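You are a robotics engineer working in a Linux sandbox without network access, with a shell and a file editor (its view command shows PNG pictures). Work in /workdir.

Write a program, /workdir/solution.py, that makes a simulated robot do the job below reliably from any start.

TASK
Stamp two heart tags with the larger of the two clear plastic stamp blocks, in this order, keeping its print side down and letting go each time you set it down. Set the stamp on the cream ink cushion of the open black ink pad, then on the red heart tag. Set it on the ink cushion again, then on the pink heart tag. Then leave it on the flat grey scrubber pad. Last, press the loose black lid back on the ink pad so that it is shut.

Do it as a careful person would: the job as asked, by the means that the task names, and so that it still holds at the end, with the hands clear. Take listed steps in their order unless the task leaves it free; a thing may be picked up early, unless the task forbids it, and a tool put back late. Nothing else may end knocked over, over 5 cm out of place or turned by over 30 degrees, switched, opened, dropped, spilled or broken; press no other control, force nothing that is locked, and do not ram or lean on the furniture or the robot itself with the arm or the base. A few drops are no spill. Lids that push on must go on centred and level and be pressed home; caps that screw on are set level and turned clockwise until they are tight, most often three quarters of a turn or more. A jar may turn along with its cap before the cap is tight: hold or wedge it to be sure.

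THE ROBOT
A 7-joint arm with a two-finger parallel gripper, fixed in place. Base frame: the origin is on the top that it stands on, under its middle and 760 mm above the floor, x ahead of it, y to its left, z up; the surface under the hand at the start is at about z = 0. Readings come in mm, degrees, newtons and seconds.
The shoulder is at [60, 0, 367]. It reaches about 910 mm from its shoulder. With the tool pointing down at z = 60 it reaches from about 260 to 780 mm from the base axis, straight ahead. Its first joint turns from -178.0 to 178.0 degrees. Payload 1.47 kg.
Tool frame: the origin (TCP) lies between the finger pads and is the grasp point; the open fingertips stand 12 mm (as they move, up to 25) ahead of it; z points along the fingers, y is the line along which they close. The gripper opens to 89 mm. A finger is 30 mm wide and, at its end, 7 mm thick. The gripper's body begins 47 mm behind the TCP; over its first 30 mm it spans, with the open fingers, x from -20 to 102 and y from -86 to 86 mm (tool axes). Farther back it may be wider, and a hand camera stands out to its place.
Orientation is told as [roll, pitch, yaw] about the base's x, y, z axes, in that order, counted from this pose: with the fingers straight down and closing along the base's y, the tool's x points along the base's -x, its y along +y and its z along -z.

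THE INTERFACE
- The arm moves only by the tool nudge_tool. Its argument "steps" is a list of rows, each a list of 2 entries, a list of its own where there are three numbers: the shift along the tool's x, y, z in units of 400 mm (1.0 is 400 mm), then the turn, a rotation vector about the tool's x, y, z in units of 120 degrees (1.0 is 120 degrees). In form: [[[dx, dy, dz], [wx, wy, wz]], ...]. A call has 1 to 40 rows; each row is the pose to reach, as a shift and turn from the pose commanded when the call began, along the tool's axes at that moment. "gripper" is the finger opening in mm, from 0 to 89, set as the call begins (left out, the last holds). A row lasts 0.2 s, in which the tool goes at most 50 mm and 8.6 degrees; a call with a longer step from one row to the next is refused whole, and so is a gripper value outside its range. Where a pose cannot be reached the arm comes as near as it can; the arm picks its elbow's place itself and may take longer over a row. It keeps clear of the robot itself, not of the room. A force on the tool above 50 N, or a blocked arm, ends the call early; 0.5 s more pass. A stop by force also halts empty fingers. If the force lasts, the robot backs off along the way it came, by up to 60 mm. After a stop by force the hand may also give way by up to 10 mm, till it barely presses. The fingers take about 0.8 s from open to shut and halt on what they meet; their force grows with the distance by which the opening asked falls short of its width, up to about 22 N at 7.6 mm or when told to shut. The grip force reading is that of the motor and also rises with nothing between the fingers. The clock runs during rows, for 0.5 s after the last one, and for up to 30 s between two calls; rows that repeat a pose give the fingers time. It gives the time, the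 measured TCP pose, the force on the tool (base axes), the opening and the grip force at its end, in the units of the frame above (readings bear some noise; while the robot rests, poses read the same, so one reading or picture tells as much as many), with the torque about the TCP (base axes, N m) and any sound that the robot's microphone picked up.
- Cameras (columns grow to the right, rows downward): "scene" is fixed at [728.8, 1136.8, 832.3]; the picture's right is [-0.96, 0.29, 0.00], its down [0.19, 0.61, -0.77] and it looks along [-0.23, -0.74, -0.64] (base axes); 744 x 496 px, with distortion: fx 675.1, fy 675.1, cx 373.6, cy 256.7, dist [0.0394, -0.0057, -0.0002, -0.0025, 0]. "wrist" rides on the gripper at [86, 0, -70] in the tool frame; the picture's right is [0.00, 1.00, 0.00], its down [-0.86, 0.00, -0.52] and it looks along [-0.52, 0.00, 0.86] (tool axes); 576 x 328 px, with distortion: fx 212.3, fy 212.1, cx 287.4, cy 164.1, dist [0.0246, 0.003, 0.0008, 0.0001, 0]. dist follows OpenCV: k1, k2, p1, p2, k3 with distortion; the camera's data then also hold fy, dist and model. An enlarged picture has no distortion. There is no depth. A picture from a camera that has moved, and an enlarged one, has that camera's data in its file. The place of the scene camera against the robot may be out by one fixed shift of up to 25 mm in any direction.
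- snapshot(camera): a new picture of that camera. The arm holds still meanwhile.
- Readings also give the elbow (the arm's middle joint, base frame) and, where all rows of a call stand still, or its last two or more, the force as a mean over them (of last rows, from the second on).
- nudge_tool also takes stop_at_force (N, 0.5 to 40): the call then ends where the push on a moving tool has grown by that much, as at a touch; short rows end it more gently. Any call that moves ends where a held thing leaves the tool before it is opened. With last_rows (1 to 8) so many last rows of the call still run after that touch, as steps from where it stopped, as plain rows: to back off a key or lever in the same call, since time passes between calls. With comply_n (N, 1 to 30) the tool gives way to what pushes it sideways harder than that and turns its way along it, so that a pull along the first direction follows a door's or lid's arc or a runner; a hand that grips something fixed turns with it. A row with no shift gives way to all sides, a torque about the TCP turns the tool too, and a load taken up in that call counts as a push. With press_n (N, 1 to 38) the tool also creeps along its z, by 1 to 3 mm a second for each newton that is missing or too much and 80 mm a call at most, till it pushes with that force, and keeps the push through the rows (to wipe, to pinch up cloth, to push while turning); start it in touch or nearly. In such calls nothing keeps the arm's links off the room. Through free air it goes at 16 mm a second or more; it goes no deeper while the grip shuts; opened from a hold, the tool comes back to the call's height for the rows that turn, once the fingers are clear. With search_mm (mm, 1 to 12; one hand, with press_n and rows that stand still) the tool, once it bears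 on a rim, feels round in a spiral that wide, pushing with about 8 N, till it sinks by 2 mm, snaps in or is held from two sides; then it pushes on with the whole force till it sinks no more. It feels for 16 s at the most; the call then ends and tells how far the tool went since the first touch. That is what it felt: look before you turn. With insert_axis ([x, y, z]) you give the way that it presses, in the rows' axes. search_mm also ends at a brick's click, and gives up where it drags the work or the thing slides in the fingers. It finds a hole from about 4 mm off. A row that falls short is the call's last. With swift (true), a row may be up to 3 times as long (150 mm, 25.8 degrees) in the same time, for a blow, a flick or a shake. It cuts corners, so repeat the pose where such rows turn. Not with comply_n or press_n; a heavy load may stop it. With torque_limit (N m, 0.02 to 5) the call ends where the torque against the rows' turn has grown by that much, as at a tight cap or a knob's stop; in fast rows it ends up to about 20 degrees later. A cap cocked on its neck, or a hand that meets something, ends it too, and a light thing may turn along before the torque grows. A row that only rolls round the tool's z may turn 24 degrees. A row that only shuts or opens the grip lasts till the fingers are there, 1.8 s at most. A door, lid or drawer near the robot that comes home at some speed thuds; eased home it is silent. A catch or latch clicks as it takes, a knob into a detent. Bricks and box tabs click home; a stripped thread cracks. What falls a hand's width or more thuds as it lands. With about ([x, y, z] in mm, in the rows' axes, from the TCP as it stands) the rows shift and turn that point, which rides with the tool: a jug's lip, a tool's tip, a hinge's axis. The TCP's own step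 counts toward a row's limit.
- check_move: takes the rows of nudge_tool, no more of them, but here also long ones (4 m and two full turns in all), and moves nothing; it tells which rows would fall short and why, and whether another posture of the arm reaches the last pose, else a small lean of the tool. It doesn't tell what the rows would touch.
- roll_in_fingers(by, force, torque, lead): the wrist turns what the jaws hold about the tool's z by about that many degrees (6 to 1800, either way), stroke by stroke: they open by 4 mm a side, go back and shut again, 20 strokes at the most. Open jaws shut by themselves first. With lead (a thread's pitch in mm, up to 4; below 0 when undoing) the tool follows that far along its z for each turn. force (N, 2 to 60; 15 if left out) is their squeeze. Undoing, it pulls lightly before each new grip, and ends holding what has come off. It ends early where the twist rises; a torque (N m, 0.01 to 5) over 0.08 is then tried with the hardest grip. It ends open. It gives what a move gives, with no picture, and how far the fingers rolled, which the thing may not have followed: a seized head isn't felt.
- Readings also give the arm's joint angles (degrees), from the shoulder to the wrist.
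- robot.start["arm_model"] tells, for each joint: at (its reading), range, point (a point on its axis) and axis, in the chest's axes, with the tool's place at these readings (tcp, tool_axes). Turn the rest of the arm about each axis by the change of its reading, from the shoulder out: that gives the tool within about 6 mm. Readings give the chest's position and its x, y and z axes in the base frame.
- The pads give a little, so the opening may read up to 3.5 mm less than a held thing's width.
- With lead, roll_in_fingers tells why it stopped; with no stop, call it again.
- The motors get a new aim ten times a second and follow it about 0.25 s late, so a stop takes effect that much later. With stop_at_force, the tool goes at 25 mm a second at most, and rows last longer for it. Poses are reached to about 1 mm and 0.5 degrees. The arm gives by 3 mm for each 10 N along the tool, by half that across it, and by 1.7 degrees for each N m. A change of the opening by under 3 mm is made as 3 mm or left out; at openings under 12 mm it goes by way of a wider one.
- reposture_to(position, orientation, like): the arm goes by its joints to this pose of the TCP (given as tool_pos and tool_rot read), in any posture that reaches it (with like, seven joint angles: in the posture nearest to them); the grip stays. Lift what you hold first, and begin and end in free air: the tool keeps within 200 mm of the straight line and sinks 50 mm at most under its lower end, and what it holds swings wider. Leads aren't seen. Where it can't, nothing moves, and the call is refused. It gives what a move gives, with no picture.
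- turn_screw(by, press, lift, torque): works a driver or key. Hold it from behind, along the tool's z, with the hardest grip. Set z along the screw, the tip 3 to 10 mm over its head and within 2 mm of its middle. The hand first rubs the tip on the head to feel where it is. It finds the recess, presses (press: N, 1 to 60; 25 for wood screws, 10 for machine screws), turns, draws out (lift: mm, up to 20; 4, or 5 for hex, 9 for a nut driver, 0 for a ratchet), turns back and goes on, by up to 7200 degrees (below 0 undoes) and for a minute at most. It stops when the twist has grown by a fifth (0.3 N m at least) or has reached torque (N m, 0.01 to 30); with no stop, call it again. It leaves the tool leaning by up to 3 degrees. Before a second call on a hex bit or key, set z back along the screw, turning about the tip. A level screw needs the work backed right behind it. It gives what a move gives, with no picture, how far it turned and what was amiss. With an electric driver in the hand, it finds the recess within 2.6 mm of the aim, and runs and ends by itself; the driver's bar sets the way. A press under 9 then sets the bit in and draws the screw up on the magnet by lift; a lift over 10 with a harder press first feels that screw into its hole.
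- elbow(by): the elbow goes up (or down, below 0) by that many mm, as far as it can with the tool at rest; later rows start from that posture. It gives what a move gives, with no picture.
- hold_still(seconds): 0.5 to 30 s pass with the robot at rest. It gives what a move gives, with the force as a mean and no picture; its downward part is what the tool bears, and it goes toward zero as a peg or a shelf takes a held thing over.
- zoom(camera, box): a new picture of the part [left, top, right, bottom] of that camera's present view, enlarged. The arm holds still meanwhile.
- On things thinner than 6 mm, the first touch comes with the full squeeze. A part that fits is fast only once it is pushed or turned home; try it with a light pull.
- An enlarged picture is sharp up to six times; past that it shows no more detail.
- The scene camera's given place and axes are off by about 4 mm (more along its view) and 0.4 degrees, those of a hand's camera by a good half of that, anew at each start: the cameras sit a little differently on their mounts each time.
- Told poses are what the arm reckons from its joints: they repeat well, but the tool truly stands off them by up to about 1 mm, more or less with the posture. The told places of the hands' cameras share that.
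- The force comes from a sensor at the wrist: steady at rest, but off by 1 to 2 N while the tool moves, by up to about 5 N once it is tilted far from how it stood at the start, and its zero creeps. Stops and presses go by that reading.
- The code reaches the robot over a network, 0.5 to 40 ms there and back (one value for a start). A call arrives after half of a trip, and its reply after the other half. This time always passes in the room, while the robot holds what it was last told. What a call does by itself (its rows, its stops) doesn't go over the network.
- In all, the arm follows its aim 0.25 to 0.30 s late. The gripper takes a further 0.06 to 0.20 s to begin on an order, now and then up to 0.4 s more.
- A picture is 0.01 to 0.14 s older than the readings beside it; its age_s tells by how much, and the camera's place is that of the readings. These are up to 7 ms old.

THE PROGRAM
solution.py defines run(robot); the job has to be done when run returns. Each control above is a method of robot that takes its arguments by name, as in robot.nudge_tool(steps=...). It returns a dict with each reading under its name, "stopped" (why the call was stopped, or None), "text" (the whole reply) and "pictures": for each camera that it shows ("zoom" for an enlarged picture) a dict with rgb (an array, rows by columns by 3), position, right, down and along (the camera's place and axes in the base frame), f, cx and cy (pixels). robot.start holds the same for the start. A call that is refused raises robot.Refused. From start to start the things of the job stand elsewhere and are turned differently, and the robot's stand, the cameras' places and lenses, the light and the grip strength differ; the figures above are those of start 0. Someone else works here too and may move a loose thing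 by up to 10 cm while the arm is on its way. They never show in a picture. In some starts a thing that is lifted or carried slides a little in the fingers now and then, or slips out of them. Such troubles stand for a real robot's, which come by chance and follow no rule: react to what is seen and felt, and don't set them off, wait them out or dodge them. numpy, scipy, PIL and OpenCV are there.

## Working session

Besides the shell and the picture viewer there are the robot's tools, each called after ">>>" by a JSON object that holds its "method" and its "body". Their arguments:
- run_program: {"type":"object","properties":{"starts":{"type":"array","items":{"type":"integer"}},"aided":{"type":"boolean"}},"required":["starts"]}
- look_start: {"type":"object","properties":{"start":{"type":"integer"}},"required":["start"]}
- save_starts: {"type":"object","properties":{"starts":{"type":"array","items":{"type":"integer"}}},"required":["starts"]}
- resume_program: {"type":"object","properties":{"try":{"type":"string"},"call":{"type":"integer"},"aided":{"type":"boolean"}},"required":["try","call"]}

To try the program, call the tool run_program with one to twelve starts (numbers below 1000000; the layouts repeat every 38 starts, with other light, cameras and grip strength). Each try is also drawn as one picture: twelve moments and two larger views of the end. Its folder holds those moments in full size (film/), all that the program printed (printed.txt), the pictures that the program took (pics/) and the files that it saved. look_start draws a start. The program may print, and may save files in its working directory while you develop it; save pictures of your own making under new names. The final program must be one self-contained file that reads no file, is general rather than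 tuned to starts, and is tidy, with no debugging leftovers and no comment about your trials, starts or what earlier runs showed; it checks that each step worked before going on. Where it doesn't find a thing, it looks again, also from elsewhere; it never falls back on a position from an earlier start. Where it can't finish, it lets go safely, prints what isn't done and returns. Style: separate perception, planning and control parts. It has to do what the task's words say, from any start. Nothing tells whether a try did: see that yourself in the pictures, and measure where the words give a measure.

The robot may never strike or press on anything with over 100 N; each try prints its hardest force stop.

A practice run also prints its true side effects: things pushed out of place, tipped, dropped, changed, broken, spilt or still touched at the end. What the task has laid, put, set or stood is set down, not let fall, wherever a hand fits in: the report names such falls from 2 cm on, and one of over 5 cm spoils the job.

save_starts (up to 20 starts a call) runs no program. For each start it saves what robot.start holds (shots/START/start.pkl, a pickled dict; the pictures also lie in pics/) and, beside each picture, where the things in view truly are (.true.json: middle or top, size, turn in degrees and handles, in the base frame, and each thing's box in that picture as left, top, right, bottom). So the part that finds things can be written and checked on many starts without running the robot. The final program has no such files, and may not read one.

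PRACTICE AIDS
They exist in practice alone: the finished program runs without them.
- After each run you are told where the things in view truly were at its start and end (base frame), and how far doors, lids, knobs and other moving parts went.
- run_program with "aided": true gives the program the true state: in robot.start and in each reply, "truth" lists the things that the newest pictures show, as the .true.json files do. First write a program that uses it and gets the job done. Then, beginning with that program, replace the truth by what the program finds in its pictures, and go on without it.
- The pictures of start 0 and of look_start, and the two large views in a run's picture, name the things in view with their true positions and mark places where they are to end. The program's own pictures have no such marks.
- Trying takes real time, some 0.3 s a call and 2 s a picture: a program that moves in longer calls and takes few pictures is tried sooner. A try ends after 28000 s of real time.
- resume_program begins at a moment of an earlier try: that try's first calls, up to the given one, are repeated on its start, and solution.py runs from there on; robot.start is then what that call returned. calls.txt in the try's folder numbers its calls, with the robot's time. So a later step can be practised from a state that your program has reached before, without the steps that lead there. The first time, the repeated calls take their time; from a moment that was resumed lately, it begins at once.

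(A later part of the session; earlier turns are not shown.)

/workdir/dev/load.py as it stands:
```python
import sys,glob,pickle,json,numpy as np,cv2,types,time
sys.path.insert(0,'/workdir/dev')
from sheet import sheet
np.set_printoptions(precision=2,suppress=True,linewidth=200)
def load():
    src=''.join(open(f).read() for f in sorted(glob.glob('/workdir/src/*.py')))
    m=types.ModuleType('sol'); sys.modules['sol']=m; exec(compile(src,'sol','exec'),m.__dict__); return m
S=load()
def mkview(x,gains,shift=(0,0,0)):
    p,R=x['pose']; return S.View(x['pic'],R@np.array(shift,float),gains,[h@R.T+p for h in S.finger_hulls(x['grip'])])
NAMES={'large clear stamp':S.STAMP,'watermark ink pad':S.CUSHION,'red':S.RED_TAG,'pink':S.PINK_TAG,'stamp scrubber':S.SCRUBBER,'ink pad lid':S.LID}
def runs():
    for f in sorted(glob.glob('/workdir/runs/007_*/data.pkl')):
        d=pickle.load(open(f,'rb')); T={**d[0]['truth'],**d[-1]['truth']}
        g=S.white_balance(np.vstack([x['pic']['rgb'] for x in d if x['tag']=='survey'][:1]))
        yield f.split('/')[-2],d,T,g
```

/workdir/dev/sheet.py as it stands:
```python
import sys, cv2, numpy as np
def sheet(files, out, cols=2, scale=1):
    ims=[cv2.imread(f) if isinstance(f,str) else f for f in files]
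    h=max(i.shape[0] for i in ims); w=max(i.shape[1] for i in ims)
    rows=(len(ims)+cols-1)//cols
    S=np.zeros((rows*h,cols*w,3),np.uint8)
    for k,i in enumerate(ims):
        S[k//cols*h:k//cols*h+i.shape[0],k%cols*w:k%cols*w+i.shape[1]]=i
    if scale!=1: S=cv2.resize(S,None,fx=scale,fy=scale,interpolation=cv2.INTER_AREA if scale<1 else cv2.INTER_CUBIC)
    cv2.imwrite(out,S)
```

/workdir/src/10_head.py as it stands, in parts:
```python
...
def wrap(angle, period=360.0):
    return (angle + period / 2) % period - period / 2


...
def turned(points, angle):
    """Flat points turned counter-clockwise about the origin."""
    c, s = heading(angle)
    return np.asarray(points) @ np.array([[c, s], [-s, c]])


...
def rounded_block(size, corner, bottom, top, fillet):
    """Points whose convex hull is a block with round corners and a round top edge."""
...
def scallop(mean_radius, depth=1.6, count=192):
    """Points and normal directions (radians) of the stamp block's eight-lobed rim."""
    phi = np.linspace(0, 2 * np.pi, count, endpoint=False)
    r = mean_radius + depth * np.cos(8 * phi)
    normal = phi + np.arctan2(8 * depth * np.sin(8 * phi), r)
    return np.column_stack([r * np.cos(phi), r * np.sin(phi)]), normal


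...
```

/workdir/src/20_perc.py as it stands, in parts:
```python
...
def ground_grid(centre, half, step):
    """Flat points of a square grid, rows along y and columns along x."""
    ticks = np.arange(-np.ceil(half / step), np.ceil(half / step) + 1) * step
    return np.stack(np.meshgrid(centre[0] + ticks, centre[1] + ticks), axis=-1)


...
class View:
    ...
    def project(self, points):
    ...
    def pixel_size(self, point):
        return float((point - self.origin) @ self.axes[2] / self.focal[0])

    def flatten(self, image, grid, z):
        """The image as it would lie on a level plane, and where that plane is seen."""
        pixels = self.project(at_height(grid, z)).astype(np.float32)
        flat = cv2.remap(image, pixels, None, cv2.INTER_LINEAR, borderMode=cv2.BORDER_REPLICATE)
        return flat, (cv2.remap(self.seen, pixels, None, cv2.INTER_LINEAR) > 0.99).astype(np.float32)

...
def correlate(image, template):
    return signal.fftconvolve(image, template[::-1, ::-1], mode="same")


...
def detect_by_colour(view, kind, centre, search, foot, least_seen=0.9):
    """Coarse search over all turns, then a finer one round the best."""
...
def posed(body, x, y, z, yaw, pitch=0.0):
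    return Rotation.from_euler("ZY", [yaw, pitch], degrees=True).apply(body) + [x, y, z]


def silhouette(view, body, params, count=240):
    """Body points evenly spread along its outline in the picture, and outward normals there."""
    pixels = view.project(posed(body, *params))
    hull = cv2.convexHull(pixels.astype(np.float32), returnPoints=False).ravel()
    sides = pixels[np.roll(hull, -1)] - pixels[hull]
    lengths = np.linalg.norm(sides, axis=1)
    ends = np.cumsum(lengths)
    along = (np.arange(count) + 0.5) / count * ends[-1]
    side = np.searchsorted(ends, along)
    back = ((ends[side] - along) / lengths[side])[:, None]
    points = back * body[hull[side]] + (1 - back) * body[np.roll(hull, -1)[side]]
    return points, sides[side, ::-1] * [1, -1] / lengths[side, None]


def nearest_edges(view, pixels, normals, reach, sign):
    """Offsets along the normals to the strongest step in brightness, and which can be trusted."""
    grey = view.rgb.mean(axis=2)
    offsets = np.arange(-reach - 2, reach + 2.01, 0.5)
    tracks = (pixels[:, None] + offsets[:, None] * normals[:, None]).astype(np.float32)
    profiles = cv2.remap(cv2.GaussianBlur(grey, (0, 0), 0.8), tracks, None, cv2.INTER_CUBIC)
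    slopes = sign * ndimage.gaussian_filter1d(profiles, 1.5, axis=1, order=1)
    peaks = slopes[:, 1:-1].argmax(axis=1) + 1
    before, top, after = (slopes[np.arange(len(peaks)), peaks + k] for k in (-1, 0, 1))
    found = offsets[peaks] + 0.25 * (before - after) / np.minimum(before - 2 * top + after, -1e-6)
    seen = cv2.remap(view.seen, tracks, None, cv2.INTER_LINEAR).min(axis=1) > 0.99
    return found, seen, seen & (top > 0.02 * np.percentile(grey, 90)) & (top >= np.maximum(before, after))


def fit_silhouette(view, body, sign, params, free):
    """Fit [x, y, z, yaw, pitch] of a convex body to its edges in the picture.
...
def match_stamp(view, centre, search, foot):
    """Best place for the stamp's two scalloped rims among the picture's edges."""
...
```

```bash
cd /workdir/dev && cat > t2.py <<'EOF'
from load import *
ims=[]
for name,d,T,g in runs():
    out=name
    for x in d:
        if x.get('name')=='large clear stamp':
            t=x['truth']['large clear stamp']; c=np.array(t['centre'])
            v=mkview(x,g); t0=time.time()
            r=S.match_stamp(v,c[:2]+[7,-5],25,3.0)
            out+='\n  %s sc %.2f err %s yaw %.1f t %.2f px %.2f'%(x['tag'],r.score,r.xy-c[:2],S.wrap(r.yaw-t['yaw'],45),time.time()-t0,v.pixel_size(c))
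    print(out, t['centre'], t['size'])
EOF
python3 t2.py; python3 - <<'EOF'
import pickle
d=pickle.load(open('/workdir/runs/007_start1/data.pkl','rb'))
for k,v in d[-1]['truth'].items(): print(k,v)
print(d[0]['pic'].keys())
EOF
```

```text
007_start1
  far sc 0.76 err [-1.4  4.6] yaw 1.0 t 0.06 px 0.37
  near sc 0.84 err [-2.  4.] yaw 1.0 t 0.06 px 0.34
  near sc 0.81 err [-3.8 -2. ] yaw 1.0 t 0.06 px 0.34 [403.0, 112.0, 10.0] [65.0, 65.0, 13.0]
007_start11
  far sc 0.80 err [ 0.4 -0.2] yaw -2.0 t 0.06 px 0.37
  near sc 0.81 err [ 1.6 -0.8] yaw -2.0 t 0.06 px 0.34
  near sc 0.80 err [0.4 1. ] yaw -2.0 t 0.06 px 0.35 [500.0, 74.0, 10.0] [65.0, 65.0, 13.0]
007_start12
  far sc 0.81 err [-4.4  0.4] yaw 0.0 t 0.06 px 0.37
  near sc 0.79 err [-2.6 -0.8] yaw 0.0 t 0.06 px 0.34
  near sc 0.79 err [-1.4 -1.4] yaw 0.0 t 0.06 px 0.34 [511.0, 194.0, 10.0] [65.0, 65.0, 13.0]
007_start16
  far sc 0.81 err [-0.2  1. ] yaw 2.0 t 0.06 px 0.38
  near sc 0.80 err [-0.2  0.4] yaw 2.0 t 0.06 px 0.35
  near sc 0.78 err [ 0.4 -0.8] yaw 2.0 t 0.06 px 0.35 [518.0, 95.0, 10.0] [65.0, 65.0, 13.0]
007_start17
  far sc 0.67 err [-1.4  2.2] yaw -2.0 t 0.06 px 0.37
  near sc 0.78 err [-0.8 -0.8] yaw -2.0 t 0.06 px 0.35
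  near sc 0.77 err [-0.2 -2. ] yaw -2.0 t 0.06 px 0.34 [481.0, 197.0, 10.0] [65.0, 65.0, 13.0]
007_start21
  far sc 0.84 err [-2.  -0.2] yaw 1.0 t 0.06 px 0.37
  near sc 0.76 err [-2.  -1.4] yaw 1.0 t 0.06 px 0.34
  near sc 0.76 err [ 0.4 -3.8] yaw 1.0 t 0.06 px 0.35 [593.0, 93.0, 10.0] [65.0, 65.0, 13.0]
007_start24
  far sc 0.85 err [3.4 0.4] yaw 2.0 t 0.06 px 0.38
  near sc 0.79 err [3.4 0.4] yaw 2.0 t 0.06 px 0.34
  near sc 0.79 err [0.4 3.4] yaw 2.0 t 0.06 px 0.34 [590.0, 49.0, 10.0] [65.0, 65.0, 13.0]
007_start27
  far sc 0.84 err [-0.2  5.2] yaw -2.0 t 0.06 px 0.37
  near sc 0.68 err [-0.2  4. ] yaw -2.0 t 0.06 px 0.34
  near sc 0.69 err [-2.6  1.6] yaw -2.0 t 0.06 px 0.34 [619.0, 78.0, 10.0] [65.0, 65.0, 13.0]
007_start3
  far sc 0.79 err [ 3.4 -0.2] yaw 1.0 t 0.06 px 0.37
  near sc 0.77 err [ 3.4 -0.2] yaw 1.0 t 0.06 px 0.35
  near sc 0.78 err [0.4 5.8] yaw 1.0 t 0.06 px 0.34 [631.0, 84.0, 10.0] [65.0, 65.0, 13.0]
007_start30
  far sc 0.82 err [-0.2 -4.4] yaw 2.0 t 0.06 px 0.37
  near sc 0.75 err [-0.2 -4.4] yaw 2.0 t 0.06 px 0.35
  near sc 0.75 err [ 2.8 -2.6] yaw 2.0 t 0.06 px 0.34 [549.0, 130.0, 10.0] [65.0, 65.0, 13.0]
007_start5
  far sc 0.79 err [-3.8  1. ] yaw 1.0 t 0.06 px 0.37
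  near sc 0.70 err [-2.  -0.2] yaw 1.0 t 0.06 px 0.34
  near sc 0.69 err [-0.2 -1.4] yaw 1.0 t 0.06 px 0.35 [524.0, 103.0, 10.0] [65.0, 65.0, 13.0]
007_start8
  far sc 0.81 err [1. 1.] yaw 1.0 t 0.05 px 0.38
  near sc 0.73 err [1.  2.2] yaw 1.0 t 0.05 px 0.35
  near sc 0.75 err [-1.4  2.2] yaw 1.0 t 0.05 px 0.35 [587.0, 93.0, 10.0] [65.0, 65.0, 13.0]
large clear stamp {'name': 'large clear stamp', 'centre': [403.0, 112.0, 10.0], 'size': [65.0, 65.0, 13.0], 'yaw': -131.0, 'tilt': 0, 'foot_top_z': [3.0, 16.0]}
watermark ink pad {'name': 'watermark ink pad', 'centre': [445.0, 442.0, 7.0], 'size': [94.0, 65.0, 14.0], 'yaw': 56.0, 'tilt': 0, 'foot_top_z': [0.0, 14.0]}
red {'name': 'heart tag', 'centre': [607.0, -33.0, 3.0], 'size': [39.0, 39.0, 0.0], 'yaw': -114.0, 'tilt': 0, 'foot_top_z': [3.0, 3.0]}
pink {'name': 'heart tag', 'centre': [467.0, 183.0, 3.0], 'size': [39.0, 39.0, 0.0], 'yaw': -135.0, 'tilt': 0, 'foot_top_z': [3.0, 3.0]}
stamp scrubber {'name': 'stamp scrubber', 'centre': [323.0, 326.0, 7.0], 'size': [140.0, 100.0, 14.0], 'yaw': -60.0, 'tilt': 0, 'foot_top_z': [0.0, 14.0]}
ink pad lid {'name': 'ink pad lid', 'centre': [219.0, 106.0, 6.0], 'size': [94.0, 65.0, 11.0], 'yaw': -135.0, 'tilt': 0, 'foot_top_z': [0.0, 11.0]}
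right powder box latch {'name': 'right powder box latch', 'centre': [606.0, 79.0, 51.0], 'handles': [[605.0, 77.0, 43.0]], 'moves': 'turns', 'axis': [-0.95, 0.32, 0.0], 'pivot': [606.0, 82.0, 58.0], 'now': -0.0, 'shut_open': [0.0, 100.0]}
powder box lid {'name': 'powder box lid', 'centre': [635.0, 167.0, 55.0], 'size': [184.0, 140.0, 8.0], 'yaw': -108.0, 'tilt': 0, 'foot_top_z': [51.0, 59.0]}
heat tool switch {'name': 'heat tool switch', 'centre': [425.0, -39.0, 32.0], 'moves': 'turns', 'axis': [0.01, 0.0, -1.0], 'pivot': [425.0, -39.0, 32.0], 'now': -0.0, 'shut_open': [0.0, -22.0]}
craft mat {'name': 'craft mat', 'centre': [566.0, 0.0, 2.0], 'size': [610.0, 457.0, 3.0], 'yaw': -135.0, 'tilt': 0, 'foot_top_z': [0.0, 3.0]}
heat tool {'name': 'heat tool', 'centre': [433.0, -79.0, 32.0], 'size': [300.0, 56.0, 56.0], 'yaw': -35.0, 'tilt': 0, 'foot_top_z': [3.0, 61.0]}
embossing powder box {'name': 'embossing powder box', 'centre': [635.0, 167.0, 29.0], 'size': [181.0, 122.0, 52.0], 'yaw': -108.0, 'tilt': 0, 'foot_top_z': [3.0, 55.0]}
wire stand {'name': 'wire stand', 'centre': [487.0, -117.0, 13.0], 'moves': 'turns', 'axis': [-0.57, -0.82, 0.0], 'pivot': [490.0, -119.0, 32.0], 'now': -0.0, 'shut_open': [0.0, 62.0]}
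left powder box latch {'name': 'left powder box latch', 'centre': [664.0, 255.0, 51.0], 'handles': [[665.0, 258.0, 43.0]], 'moves': 'turns', 'axis': [0.95, -0.32, 0.0], 'pivot': [663.0, 253.0, 58.0], 'now': -0.0, 'shut_open': [0.0, 100.0]}
cross-lock tweezers {'name': 'cross-lock tweezers', 'centre': [401.0, -175.0, 10.0], 'size': [164.0, 14.0, 14.0], 'yaw': -51.0, 'tilt': 0, 'foot_top_z': [3.0, 17.0]}
other {'name': 'heart tag', 'centre': [658.0, -164.0, 3.0], 'size': [39.0, 39.0, 0.0], 'yaw': -126.0, 'tilt': 0, 'foot_top_z': [3.0, 3.0]}
tweezer arm {'name': 'tweezer arm', 'centre': [383.0, -167.0, 8.0], 'moves': 'turns', 'axis': [0.0, 0.0, 1.0], 'pivot': [354.0, -122.0, 8.0], 'now': -0.0, 'shut_open': [0.0, 4.0]}
teaspoon {'name': 'teaspoon', 'centre': [735.0, 311.0, 7.0], 'size': [140.0, 29.0, 14.0], 'yaw': -43.0, 'tilt': 0, 'foot_top_z': [0.0, 14.0], 'handles': [[721.0, 324.0, 7.0]]}
brush cap {'name': 'brush cap', 'centre': [702.0, 442.0, 11.0], 'size': [22.0, 22.0, 28.0], 'yaw': -136.0, 'tilt': 94, 'foot_top_z': [-3.0, 25.0]}
powder tray {'name': 'powder tray', 'centre': [802.0, 357.0, 10.0], 'size': [160.0, 110.0, 20.0], 'yaw': -49.0, 'tilt': 0, 'foot_top_z': [0.0, 20.0]}
anti-static powder brush {'name': 'anti-static powder brush', 'centre': [679.0, 491.0, 15.0], 'size': [37.0, 37.0, 131.0], 'yaw': -135.0, 'tilt': 94, 'foot_top_z': [-12.0, 42.0]}
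small clear stamp {'name': 'small clear stamp', 'centre': [852.0, 60.0, 10.0], 'size': [53.0, 53.0, 13.0], 'yaw': -115.0, 'tilt': 0, 'foot_top_z': [3.0, 16.0]}
dict_keys(['position', 'right', 'down', 'along', 'f', 'cx', 'cy', 'fy', 'dist', 'model', 'age_s', 'rgb'])
```

```bash
cd /workdir/dev && cat > t3.py <<'EOF'
from load import *
from scipy import ndimage
def edge_directions(view, grid, z, step, blur):
    flat, seen = view.flatten(view.rgb, grid, z)
    flat = cv2.GaussianBlur(np.log(flat + 20), (0, 0), blur / step)
    flat = np.dstack([flat.mean(axis=2), 1.5 * (flat[..., 0] - flat[..., 2])])
    slope = cv2.Sobel(flat, cv2.CV_32F, 1, 0) + 1j * cv2.Sobel(flat, cv2.CV_32F, 0, 1)
    energy = ndimage.gaussian_filter((np.abs(slope) ** 2).sum(axis=2), 1.4*blur / step)
    field = ndimage.gaussian_filter((slope ** 2).sum(axis=2), 1.4*blur / step)
    noise = np.percentile(energy[seen > 0], 20) if seen.any() else 1.0
    return field / (energy + 2 * noise + 1e-6) * ndimage.minimum_filter(seen, 7)
def match(view, centre, search, foot,step,blur):
    half = S.STAMP.extent + 2
    grid = S.ground_grid(centre, search + half, step)
    fields = [edge_directions(view, grid, foot + z, step,blur) for z, _ in S.STAMP_RIMS]
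    reach = int(np.ceil(half / step)); best=0
    for yaw in np.arange(0, 45, 7.5):
        score = 0
        for field, (_, size) in zip(fields, S.STAMP_RIMS):
            points, normals = S.scallop(size)
            columns, rows = np.round(S.turned(points, yaw) / step + reach).astype(int).T
            template = np.zeros((2 * reach + 1, 2 * reach + 1), np.complex64)
            np.add.at(template,(rows, columns), np.exp(-2j * (normals + np.radians(yaw))) / (2 * len(points)))
            score = score + S.correlate(field, template).real
        best=np.maximum(best,score)
    return grid,best
for name,d,T,g in runs():
    out=name
    c=np.array(T['large clear stamp']['centre'])
    for x in d:
        if x['tag']=='survey':
            v=mkview(x,g); t0=time.time()
            grid,sc=match(v,v.origin[:2],350,3.0,1.5,0.7)
            near=np.linalg.norm(grid-c[:2],axis=-1)<15
            far=np.where(near,0,sc); k=np.unravel_index(far.argmax(),far.shape)
            out+=' | %.2f vs %.2f %s'%(sc[near].max() if near.any() else 0,far.max(),grid[k].round())
    print(out,'%.2f'%(time.time()-t0))
EOF
python3 t3.py
```

```text
007_start1 | 0.43 vs 0.49 [ 492. -289.] | 0.42 vs 0.46 [448. 458.] | 0.16 vs 0.50 [449. 458.] | 0.40 vs 0.49 [431. 436.] 0.21
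007_start11 | 0.50 vs 0.48 [ 527. -263.] | 0.54 vs 0.41 [594. 281.] | 0.00 vs 0.50 [304. 426.] | 0.58 vs 0.49 [306. 427.] 0.22
007_start12 | 0.45 vs 0.48 [ 555. -234.] | 0.48 vs 0.44 [456. 316.] | 0.19 vs 0.49 [432. 312.] | 0.52 vs 0.50 [459. 316.] 0.22
007_start16 | 0.45 vs 0.46 [ 527. -261.] | 0.88 vs 0.40 [791. 229.] | 0.10 vs 0.50 [408. 362.] | 0.43 vs 0.49 [402. 339.] 0.21
007_start17 | 0.47 vs 0.52 [ 811. -271.] | 0.45 vs 0.48 [638. 465.] | 0.03 vs 0.48 [639. 461.] | 0.49 vs 0.45 [438.  29.] 0.20
007_start21 | 0.41 vs 0.55 [409.  51.] | 0.49 vs 0.42 [291. 187.] | 0.50 vs 0.51 [381. 354.] | 0.55 vs 0.51 [379. 380.] 0.19
007_start24 | 0.58 vs 0.55 [ 812. -271.] | 0.14 vs 0.41 [577. 420.] | 0.35 vs 0.49 [331. 454.] | 0.50 vs 0.49 [442.  31.] 0.17
007_start27 | 0.55 vs 0.54 [ 812. -270.] | 0.42 vs 0.49 [572. 540.] | 0.53 vs 0.50 [577. 535.] | 0.57 vs 0.45 [283. 172.] 0.18
007_start3 | 0.47 vs 0.48 [ 560. -234.] | 0.35 vs 0.47 [600. 490.] | 0.46 vs 0.48 [584. 473.] | 0.49 vs 0.48 [443.  27.] 0.20
007_start30 | 0.66 vs 0.47 [ 556. -238.] | 0.93 vs 0.42 [550. 544.] | 0.32 vs 0.50 [552. 543.] | 0.48 vs 0.44 [441.  23.] 0.20
007_start5 | 0.48 vs 0.48 [ 523. -263.] | 0.94 vs 0.49 [618. 470.] | 0.14 vs 0.48 [623. 465.] | 0.56 vs 0.41 [246. 131.] 0.19
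007_start8 | 0.45 vs 0.51 [411.  49.] | 0.55 vs 0.48 [634. 464.] | 0.49 vs 0.49 [638. 464.] | 0.50 vs 0.46 [443.  27.] 0.19
```

```bash
cd /workdir/dev && cat > t4.py <<'EOF'
from load import *
ims=[]
for name,d,T,g in runs():
    out=name
    for nm,body,sign,kind in (('ink pad lid',S.LID_BODY,1,S.LID),('watermark ink pad',S.CUSHION_BODY,-1,S.CUSHION)):
      for x in d:
        if x.get('name')==nm and x['tag']=='near':
            t=x['truth'][nm]; c=np.array(t['centre'])
            v=mkview(x,g)
            r=S.detect_by_colour(v,kind,c[:2],20,0.0,0.6)
            p,sh=S.fit_silhouette(v,body,sign,[*r.xy,0,r.yaw,0],[0,1,2,3])
            R=x['pose'][1]
            e=p[:3]-[c[0],c[1],0]
            out+='\n  %s sc %.2f share %.2f err(tool) %s yaw %.2f'%(nm[:9],r.score,sh,R.T@e,S.wrap(p[3]-t['yaw'],180))
            if len(ims)<8:
                im=v.rgb.clip(0,255).astype(np.uint8)[...,::-1].copy(); im[v.seen==0]=im[v.seen==0]//2+np.uint8([0,0,100])
                pts,_=S.silhouette(v,body,p,80)
                for u in v.project(S.posed(pts,*p)): cv2.circle(im,tuple(np.round(u*16).astype(int).tolist()),12,(0,255,0),-1,cv2.LINE_AA,4)
                ims.append(im)
    print(out)
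sheet(ims,'/workdir/dev/a.png')
EOF
python3 t4.py
```

```text
007_start1
  ink pad l sc 0.80 share 0.72 err(tool) [-2.41 -4.94  4.59] yaw 0.25
  ink pad l sc 0.82 share 1.00 err(tool) [-2.15 -3.91  4.89] yaw 0.25
  watermark sc 0.89 share 0.79 err(tool) [  1.06  -3.98 -10.85] yaw 0.50
  watermark sc 0.89 share 0.79 err(tool) [  1.92  -5.79 -10.92] yaw 0.53
007_start11
  ink pad l sc 0.82 share 0.77 err(tool) [-0.68  0.07  5.56] yaw -0.13
  ink pad l sc 0.84 share 1.00 err(tool) [-0.25 -0.01  3.45] yaw -0.07
  watermark sc 0.87 share 0.79 err(tool) [  3.5    0.78 -12.2 ] yaw -0.01
  watermark sc 0.86 share 0.70 err(tool) [ 1.69  0.19 -0.73] yaw -0.04
007_start12
  ink pad l sc 0.84 share 0.75 err(tool) [-2.79  0.67  3.28] yaw 0.29
  ink pad l sc 0.86 share 0.99 err(tool) [-2.05 -1.14  1.55] yaw 0.39
  watermark sc 0.84 share 0.78 err(tool) [  1.31  -1.79 -14.25] yaw 0.63
  watermark sc 0.83 share 0.70 err(tool) [ 1.38 -1.65 -2.5 ] yaw 0.65
007_start16
  ink pad l sc 0.84 share 0.95 err(tool) [-1.51 -0.27  1.74] yaw 0.02
  ink pad l sc 0.86 share 0.99 err(tool) [-2.01 -0.18  3.03] yaw 0.08
  watermark sc 0.86 share 0.78 err(tool) [  1.79   0.6  -12.52] yaw -0.20
  watermark sc 0.87 share 0.78 err(tool) [  1.84  -1.42 -12.31] yaw -0.24
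007_start17
  ink pad l sc 0.83 share 0.78 err(tool) [-1.54 -1.68  3.58] yaw 0.14
  ink pad l sc 0.84 share 0.99 err(tool) [-1.91 -0.63  1.84] yaw 0.11
  watermark sc 0.84 share 0.79 err(tool) [  2.81   0.13 -14.51] yaw -0.40
  watermark sc 0.84 share 0.79 err(tool) [  2.46  -1.77 -14.53] yaw -0.45
007_start21
  ink pad l sc 0.76 share 0.95 err(tool) [-4.47  0.16  5.51] yaw -0.26
  ink pad l sc 0.78 share 0.99 err(tool) [-5.93  0.38  6.62] yaw -0.19
  watermark sc 0.88 share 0.78 err(tool) [ -0.35   1.25 -10.69] yaw -0.20
  watermark sc 0.89 share 0.79 err(tool) [ -0.96  -0.12 -10.96] yaw -0.24
007_start24
  ink pad l sc 0.81 share 0.79 err(tool) [ 1.22 -0.38  5.81] yaw 0.16
  ink pad l sc 0.82 share 1.00 err(tool) [2.12 0.02 4.04] yaw 0.13
  watermark sc 0.86 share 0.79 err(tool) [  5.47  -1.13 -11.76] yaw -0.00
  watermark sc 0.86 share 0.70 err(tool) [ 4.66 -0.48 -0.21] yaw 0.04
007_start27
  ink pad l sc 0.82 share 0.78 err(tool) [ 0.32 -3.4  -0.25] yaw 0.13
  ink pad l sc 0.83 share 1.00 err(tool) [ 1.93 -2.64 -1.71] yaw 0.11
  watermark sc 0.73 share 0.79 err(tool) [  5.44  -3.63 -17.1 ] yaw 0.49
  watermark sc 0.73 share 0.70 err(tool) [ 5.17 -3.46 -5.58] yaw 0.49
007_start3
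  ink pad l sc 0.83 share 0.89 err(tool) [2.49 2.77 2.62] yaw -0.07
  ink pad l sc 0.84 share 1.00 err(tool) [ 3.83 -0.15  1.6 ] yaw -0.00
  watermark sc 0.81 share 0.79 err(tool) [  6.38   0.8  -13.  ] yaw -0.19
  watermark sc 0.80 share 0.78 err(tool) [  8.01  -1.3  -13.09] yaw -0.16
007_start30
  ink pad l sc 0.86 share 0.77 err(tool) [-1.94  2.55  2.99] yaw 0.11
  ink pad l sc 0.87 share 0.98 err(tool) [-2.82  2.6   1.53] yaw 0.13
  watermark sc 0.82 share 0.70 err(tool) [ 0.69  2.25 -2.68] yaw -0.39
  watermark sc 0.83 share 0.70 err(tool) [ 0.21  2.69 -2.57] yaw -0.39
007_start5
  ink pad l sc 0.82 share 0.72 err(tool) [-1.5  -0.3  -1.78] yaw -0.01
  ink pad l sc 0.83 share 1.00 err(tool) [ 0.25 -0.67 -1.2 ] yaw 0.05
  watermark sc 0.74 share 0.78 err(tool) [  3.64  -3.11 -16.85] yaw -0.43
  watermark sc 0.73 share 0.70 err(tool) [ 2.62 -0.99 -5.41] yaw -0.50
007_start8
  ink pad l sc 0.82 share 0.79 err(tool) [ 0.33 -1.41  2.36] yaw 0.43
  ink pad l sc 0.83 share 1.00 err(tool) [ 1.54 -0.6   0.72] yaw 0.38
  watermark sc 0.77 share 0.78 err(tool) [  5.4    0.82 -15.23] yaw 0.26
  watermark sc 0.77 share 0.79 err(tool) [  4.96  -0.88 -15.66] yaw 0.20
```

View /workdir/dev/a.png

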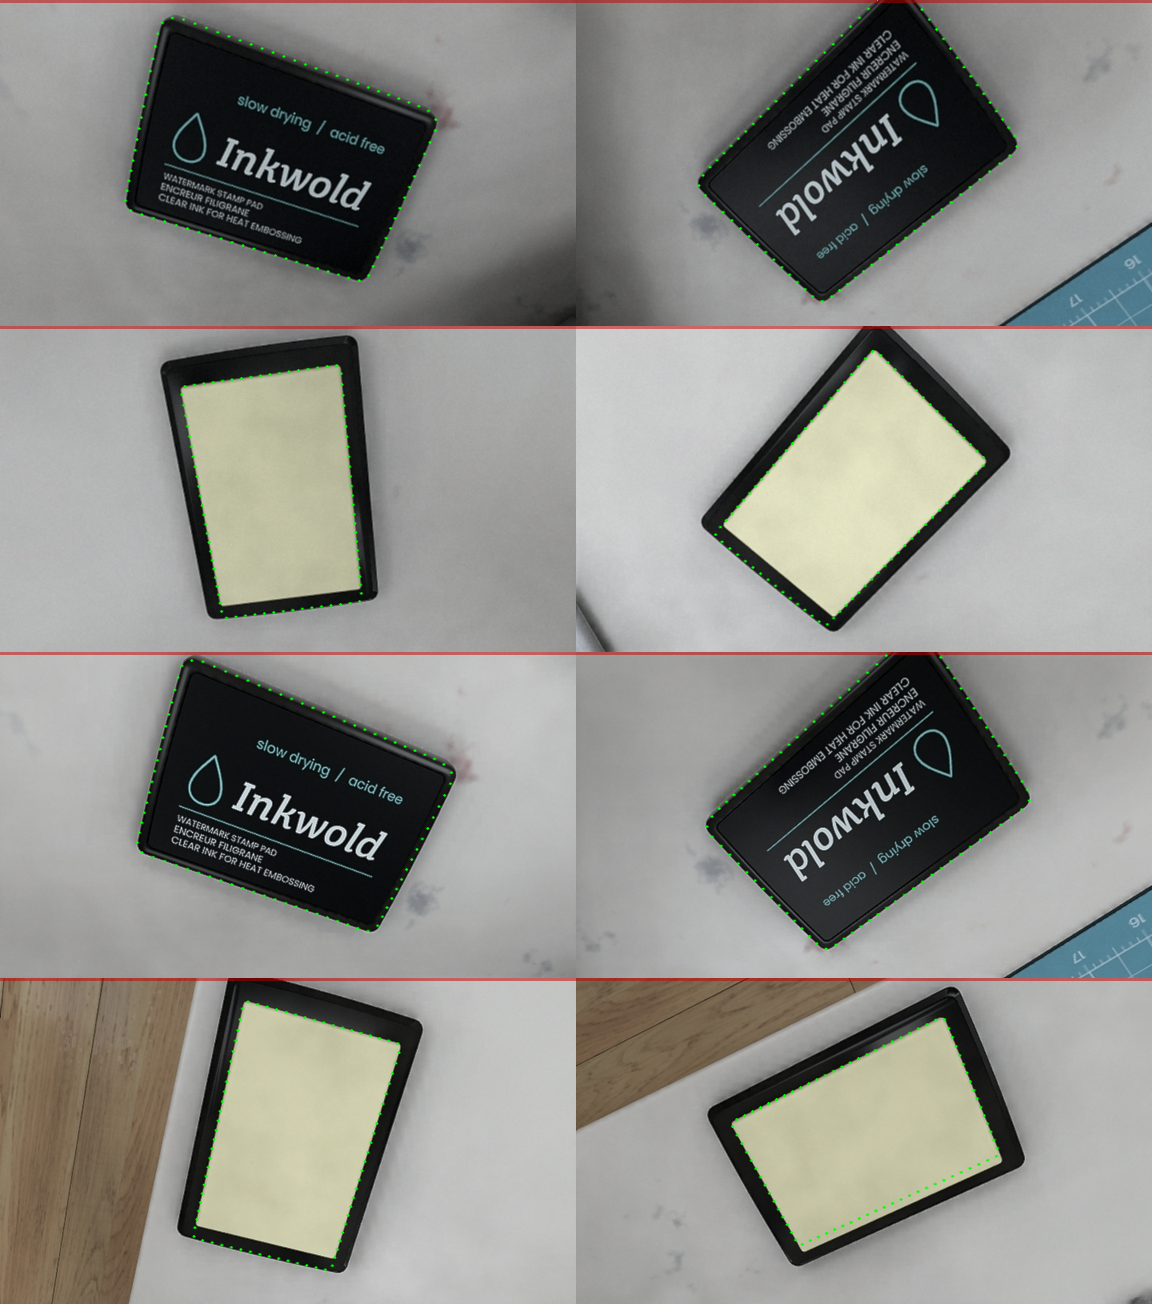

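```bash
cd /workdir/dev && ls ../runs/005_start0/pics | tr '\n' ' ' && cat > t5.py <<'EOF'
from load import *
ims=[]
name,d,T,g=list(runs())[1]
for x in d:
    if x.get('name') in('ink pad lid','watermark ink pad') and x['tag']=='near':
        im=((x['pic']['rgb']/255.)**0.5*255).astype(np.uint8)[...,::-1]
        ims.append(cv2.resize(im[:,110:490],None,fx=2,fy=2,interpolation=cv2.INTER_CUBIC))
sheet(ims,'/workdir/dev/a.png')
EOF
python3 t5.py
```

```text
000_scene.json 000_scene.png 000_wrist.json 000_wrist.png 003_wrist.json 003_wrist.png 004_zoom.json 004_zoom.png 010_wrist.json 010_wrist.png 011_zoom.json 011_zoom.png 015_wrist.json 015_wrist.png 016_zoom.json 016_zoom.png 023_wrist.json 023_wrist.png 024_zoom.json 024_zoom.png 030_wrist.json 030_wrist.png 031_zoom.json 031_zoom.png 035_wrist.json 035_wrist.png 036_zoom.json 036_zoom.png 043_wrist.json 043_wrist.png 044_zoom.json 044_zoom.png 050_wrist.json 050_wrist.png 051_zoom.json 051_zoom.png 054_wrist.json 054_wrist.png 055_zoom.json 055_zoom.png 061_wrist.json 061_wrist.png 062_zoom.json 062_zoom.png 066_wrist.json 066_wrist.png 067_zoom.json 067_zoom.png 073_wrist.json 073_wrist.png 074_zoom.json 074_zoom.png 077_wrist.json 077_wrist.png 078_zoom.json 078_zoom.png 082_wrist.json 082_wrist.png 083_zoom.json 083_zoom.png 085_scene.json 085_scene.png 086_zoom.json 086_zoom.png 088_scene.json 088_scene.png 089_zoom.json 089_zoom.png 092_wrist.json 092_wrist.png 093_zoom.json 093_zoom.png 094_scene.json 094_scene.png 095_zoom.json 095_zoom.png 107_wrist.json 107_wrist.png 108_zoom.json 108_zoom.png 109_scene.json 109_scene.png 110_zoom.json 110_zoom.png 
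```

View /workdir/dev/a.png

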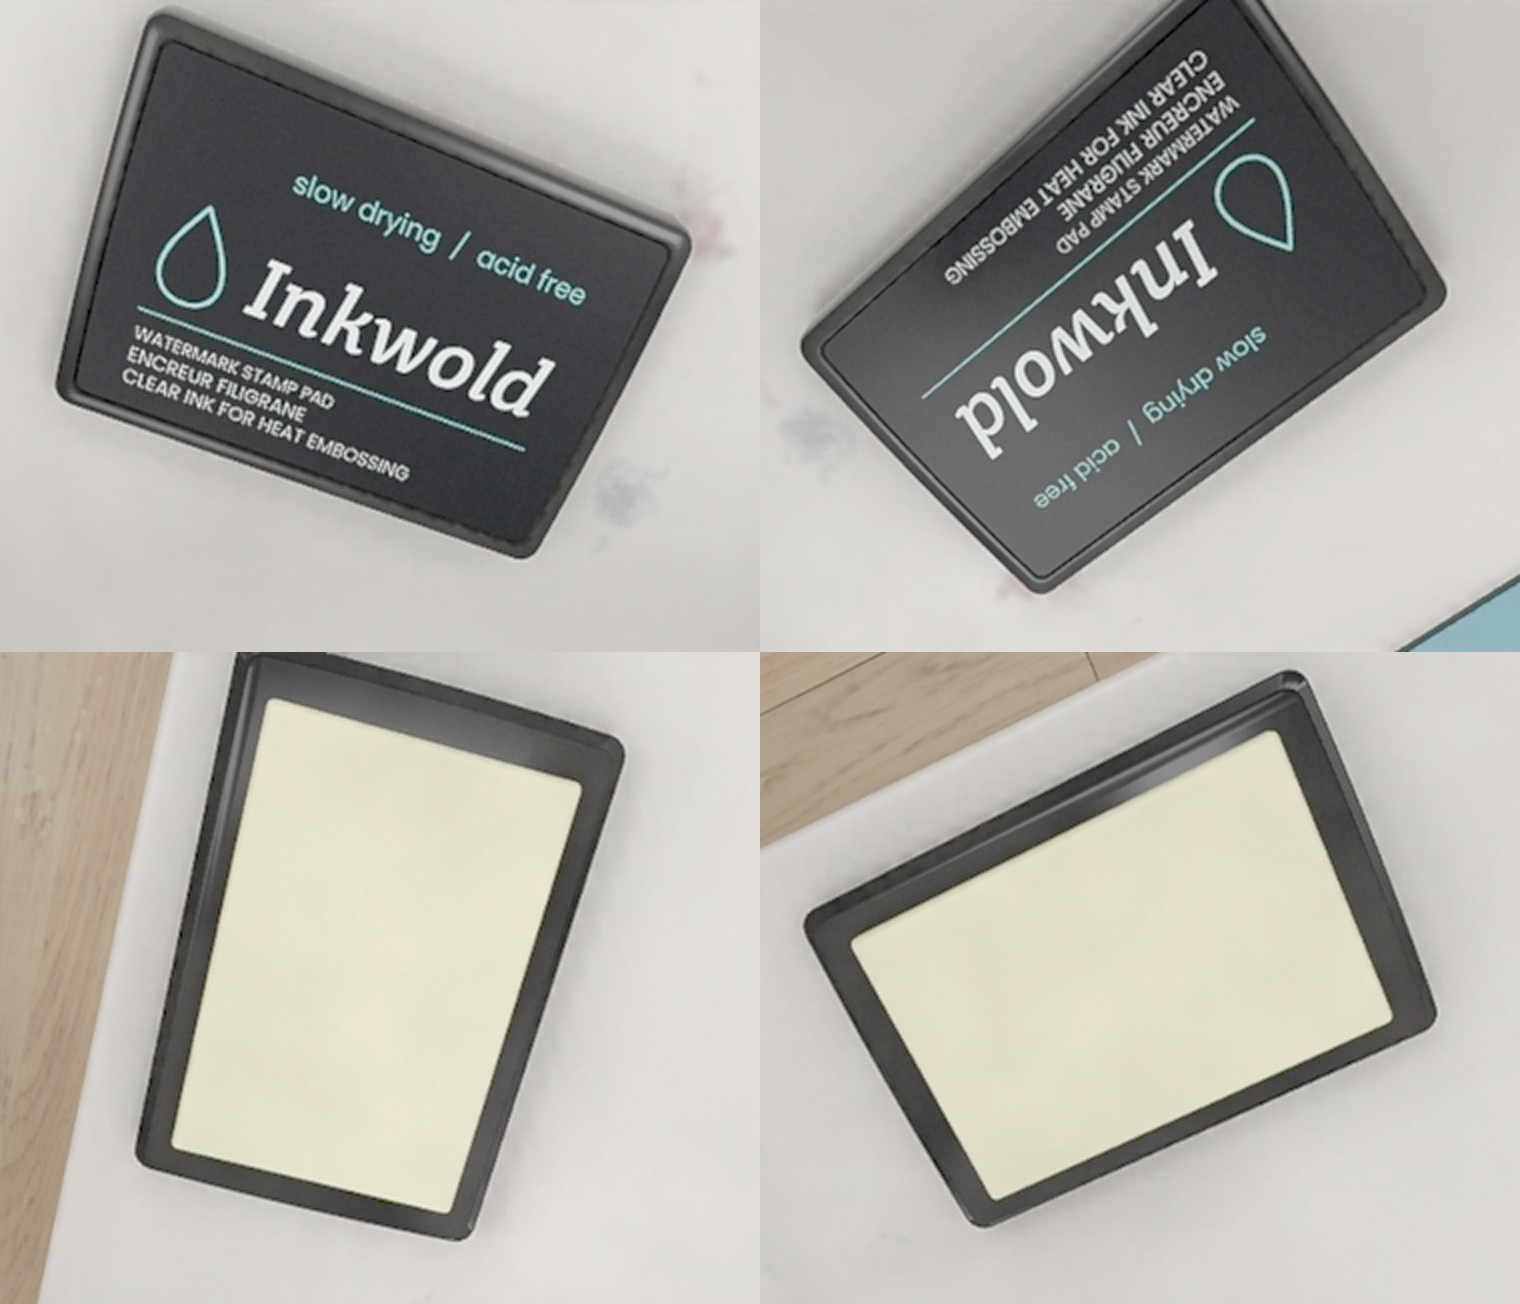

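```bash
cd /workdir/dev && python3 - <<'EOF'
from sheet import sheet
import cv2,numpy as np
P='/workdir/runs/005_start0/pics/'
fs=['010_wrist','011_zoom','030_wrist','031_zoom','061_wrist','062_zoom','066_wrist','067_zoom','073_wrist','074_zoom']
sheet([((cv2.imread(P+f+'.png')/255.)**0.7*255).astype(np.uint8) for f in fs],'a.png')
EOF
grep -n "" ../runs/005_start0/calls.txt | sed -n '1,14p;55,76p' | cut -c1-170
```

```text
1:1 2.9 s reposture_to
2:2 4.5 s nudge_tool
3:3 4.6 s snapshot
4:4 4.6 s zoom
5:5 5.5 s nudge_tool
6:6 6.7 s nudge_tool
7:7 8.4 s nudge_tool
8:8 9.3 s nudge_tool
9:9 9.3 s snapshot
10:10 9.4 s zoom
11:11 10.4 s nudge_tool
12:12 12.9 s nudge_tool
13:13 12.9 s snapshot
14:14 12.9 s zoom
55:55 52.6 s nudge_tool
56:56 53.3 s nudge_tool
57:57 53.4 s snapshot
58:58 53.4 s zoom
59:59 54.3 s nudge_tool
60:60 55.5 s nudge_tool
61:61 57.2 s nudge_tool
62:62 58.3 s nudge_tool
63:63 58.3 s snapshot
64:64 58.3 s zoom
65:65 59.1 s nudge_tool
66:66 62.2 s nudge_tool
67:67 62.2 s snapshot
68:68 62.3 s zoom
69:69 63.2 s nudge_tool
70:70 64.1 s nudge_tool
71:71 64.1 s snapshot
72:72 64.1 s zoom
73:73 67.7 s nudge_tool
74:74 67.7 s snapshot
75:75 67.7 s zoom
76:76 70.0 s nudge_tool
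```

View /workdir/dev/a.png

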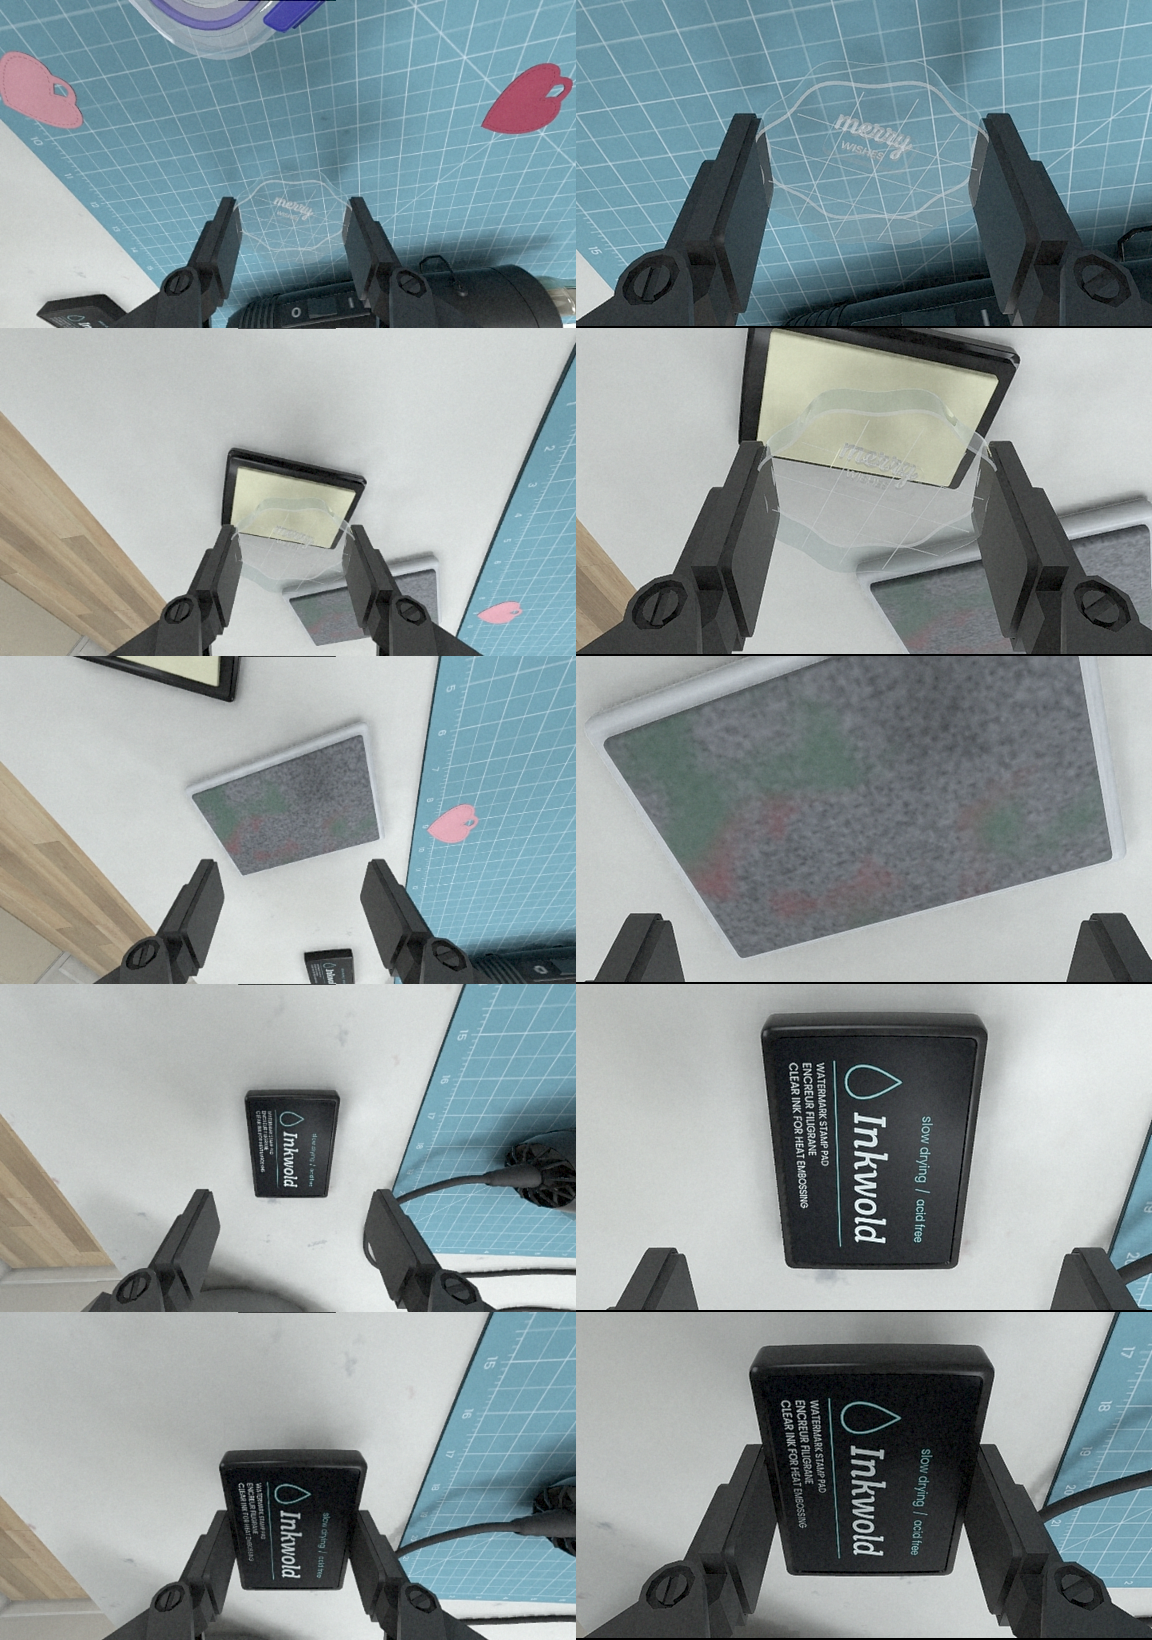

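```bash
cd /workdir && python3 - <<'EOF'
import re
p='src/20_perc.py'; s=open(p).read()
old=s[s.index('def silhouette('):s.index('def nearest_edges(')]
new='''def silhouette(view, body, params, count=240):
    """Body points along its outline in the picture, and the outward normals there.

    Only the top edge counts: a wall seen at a grazing angle mirrors the table.
    """
    pixels = view.project(posed(body, *params))
    hull = cv2.convexHull(pixels.astype(np.float32), returnPoints=False).ravel()
    sides = pixels[np.roll(hull, -1)] - pixels[hull]
    lengths = np.linalg.norm(sides, axis=1)
    ends = np.cumsum(lengths)
    along = (np.arange(count) + 0.5) / count * ends[-1]
    side = np.searchsorted(ends, along)
    back = ((ends[side] - along) / lengths[side])[:, None]
    points = back * body[hull[side]] + (1 - back) * body[np.roll(hull, -1)[side]]
    normals = sides[side, ::-1] * [1, -1] / lengths[side, None]
    on_top = points[:, 2] > 0.3 * body[:, 2].min() + 0.7 * body[:, 2].max()
    return points[on_top], normals[on_top]


'''
s=s.replace(old,new); open(p,'w').write(s)
EOF
cd dev && cat > t6.py <<'EOF'
from load import *
from scipy import optimize
R_=list(runs())
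def run(nm,mk,sign,kind,p0):
    obs=[]
    for name,d,T,g in R_:
        for x in d:
            if x.get('name')==nm and x['tag']=='near':
                t=x['truth'][nm]; c=np.array(t['centre']); v=mkview(x,g)
                r=S.detect_by_colour(v,kind,c[:2],20,0.0,0.6)
                obs.append([v,x['pose'][1],c,np.array([*r.xy,0,r.yaw,0])])
    q=np.array(p0,float)
    for it in range(4):
        body=mk(q); E=[]
        for o in obs:
            o[3],sh=S.fit_silhouette(o[0],body,sign,o[3],[0,1,2,3])
            pts,n=S.silhouette(o[0],body,o[3],300); px=o[0].project(S.posed(pts,*o[3]))
            off,seen,sharp=S.nearest_edges(o[0],px,n,8,sign)
            E.append((px+off[:,None]*n)[sharp])
        def res(a):
            body=mk(a[:len(q)]); out=[]
            for k,(o,e) in enumerate(zip(obs,E)):
                p=np.r_[a[len(q)+4*k:len(q)+4*k+4],0]
                px=o[0].project(S.posed(body,*p)); h=px[cv2.convexHull(px.astype(np.float32),returnPoints=False).ravel()]
                s=np.roll(h,-1,0)-h; n=s[:,::-1]*[1,-1]/np.linalg.norm(s,axis=1)[:,None]
                out.append((e@n.T-(h*n).sum(1)).max(1)*0.33)
            out.append([a[len(q)+2::4].mean()*100])
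            return np.concatenate(out)
        f=optimize.least_squares(res,np.r_[q,np.concatenate([o[3][:4] for o in obs])],loss='cauchy',f_scale=0.15,max_nfev=12,x_scale='jac')
        q=f.x[:len(q)]
        for k,o in enumerate(obs): o[3]=np.r_[f.x[len(q)+4*k:len(q)+4*k+4],0]
        print(nm,q,np.median(abs(f.fun)),np.percentile(abs(f.fun),95))
    return np.array([o[1].T@(o[3][:3]-[o[2][0],o[2][1],0]) for o in obs])
a=run('ink pad lid',lambda q:S.rounded_block(q[:2],q[2],0,11,q[3]),1,S.LID,[94,65,4,1.5])
b=run('watermark ink pad',lambda q:S.rounded_block(q[:2],q[2],10.3,14,0.3),-1,S.CUSHION,[78,50,1.5])
print(np.c_[a.reshape(-1,6),b.reshape(-1,6)]); print(a.mean(0),b.mean(0))
EOF
time python3 t6.py
```

```text
ink pad lid [93.84 65.    4.37  2.37] 0.046079711845307826 0.297230451293829
ink pad lid [93.83 64.99  4.37  2.43] 0.04450439211896978 0.29742561417865543
ink pad lid [93.84 65.    4.37  2.44] 0.0445969295344749 0.29712756633061843
ink pad lid [93.85 65.    4.37  2.45] 0.044719880356405534 0.2969473971797436
watermark ink pad [521.89 349.2    9.21] 0.015603357102612422 0.057800248808790346
watermark ink pad [482.83 324.07   8.65] 0.01602748585419974 0.05736240355932615
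watermark ink pad [77.32 51.9   1.4 ] 0.015838849777233863 0.05666631784260843
watermark ink pad [76.64 51.45  1.38] 0.015597931989722725 0.05757191225067804
[[-2.14 -4.89  3.   -1.72 -4.05  2.87 -2.02 -4.5   3.2  -1.78 -4.5   2.87]
 [ 0.52  0.74  1.52  0.29 -0.21  1.22  0.5   1.47  1.75 -0.29  0.79  1.35]
 [-1.56  1.36 -0.74 -1.42 -1.37 -0.83 -2.18 -0.85 -0.56 -0.72 -1.39 -0.43]
 [-1.7  -0.35  0.9  -1.39 -0.41  0.68 -1.54 -0.38  1.44 -1.58 -0.55  1.63]
 [-0.27 -0.94 -0.52 -1.31 -0.84 -0.45 -0.23 -0.39 -0.7  -1.09 -0.47 -0.95]
 [-4.62  0.08  4.57 -5.37  0.17  4.41 -4.35 -0.35  3.47 -4.18  0.17  3.22]
 [ 2.35  0.18  2.01  2.56 -0.14  1.98  2.38  0.02  2.17  2.63 -0.21  1.9 ]
 [ 1.45 -2.81 -3.98  2.47 -2.81 -3.9   2.39 -3.18 -3.55  3.2  -2.95 -3.53]
 [ 3.43  3.03 -0.39  4.3  -0.31 -0.51  3.58  0.89  0.82  4.61  0.41  0.27]
 [-0.68  3.24 -1.17 -2.09  2.29 -1.02 -1.21  3.05 -0.6  -1.83  2.35 -0.48]
 [-1.22 -0.27 -3.39  0.83 -0.85 -3.44 -0.15 -1.42 -3.83  0.48 -1.29 -3.39]
 [ 1.47 -0.8  -1.52  1.98 -0.77 -1.3   1.72 -0.82 -1.86  2.11 -0.94 -1.91]]
[-0.16 -0.45  0.  ] [ 0.02 -0.63  0.1 ]
real	0m33.816s
user	0m42.188s
sys	0m0.635s
```

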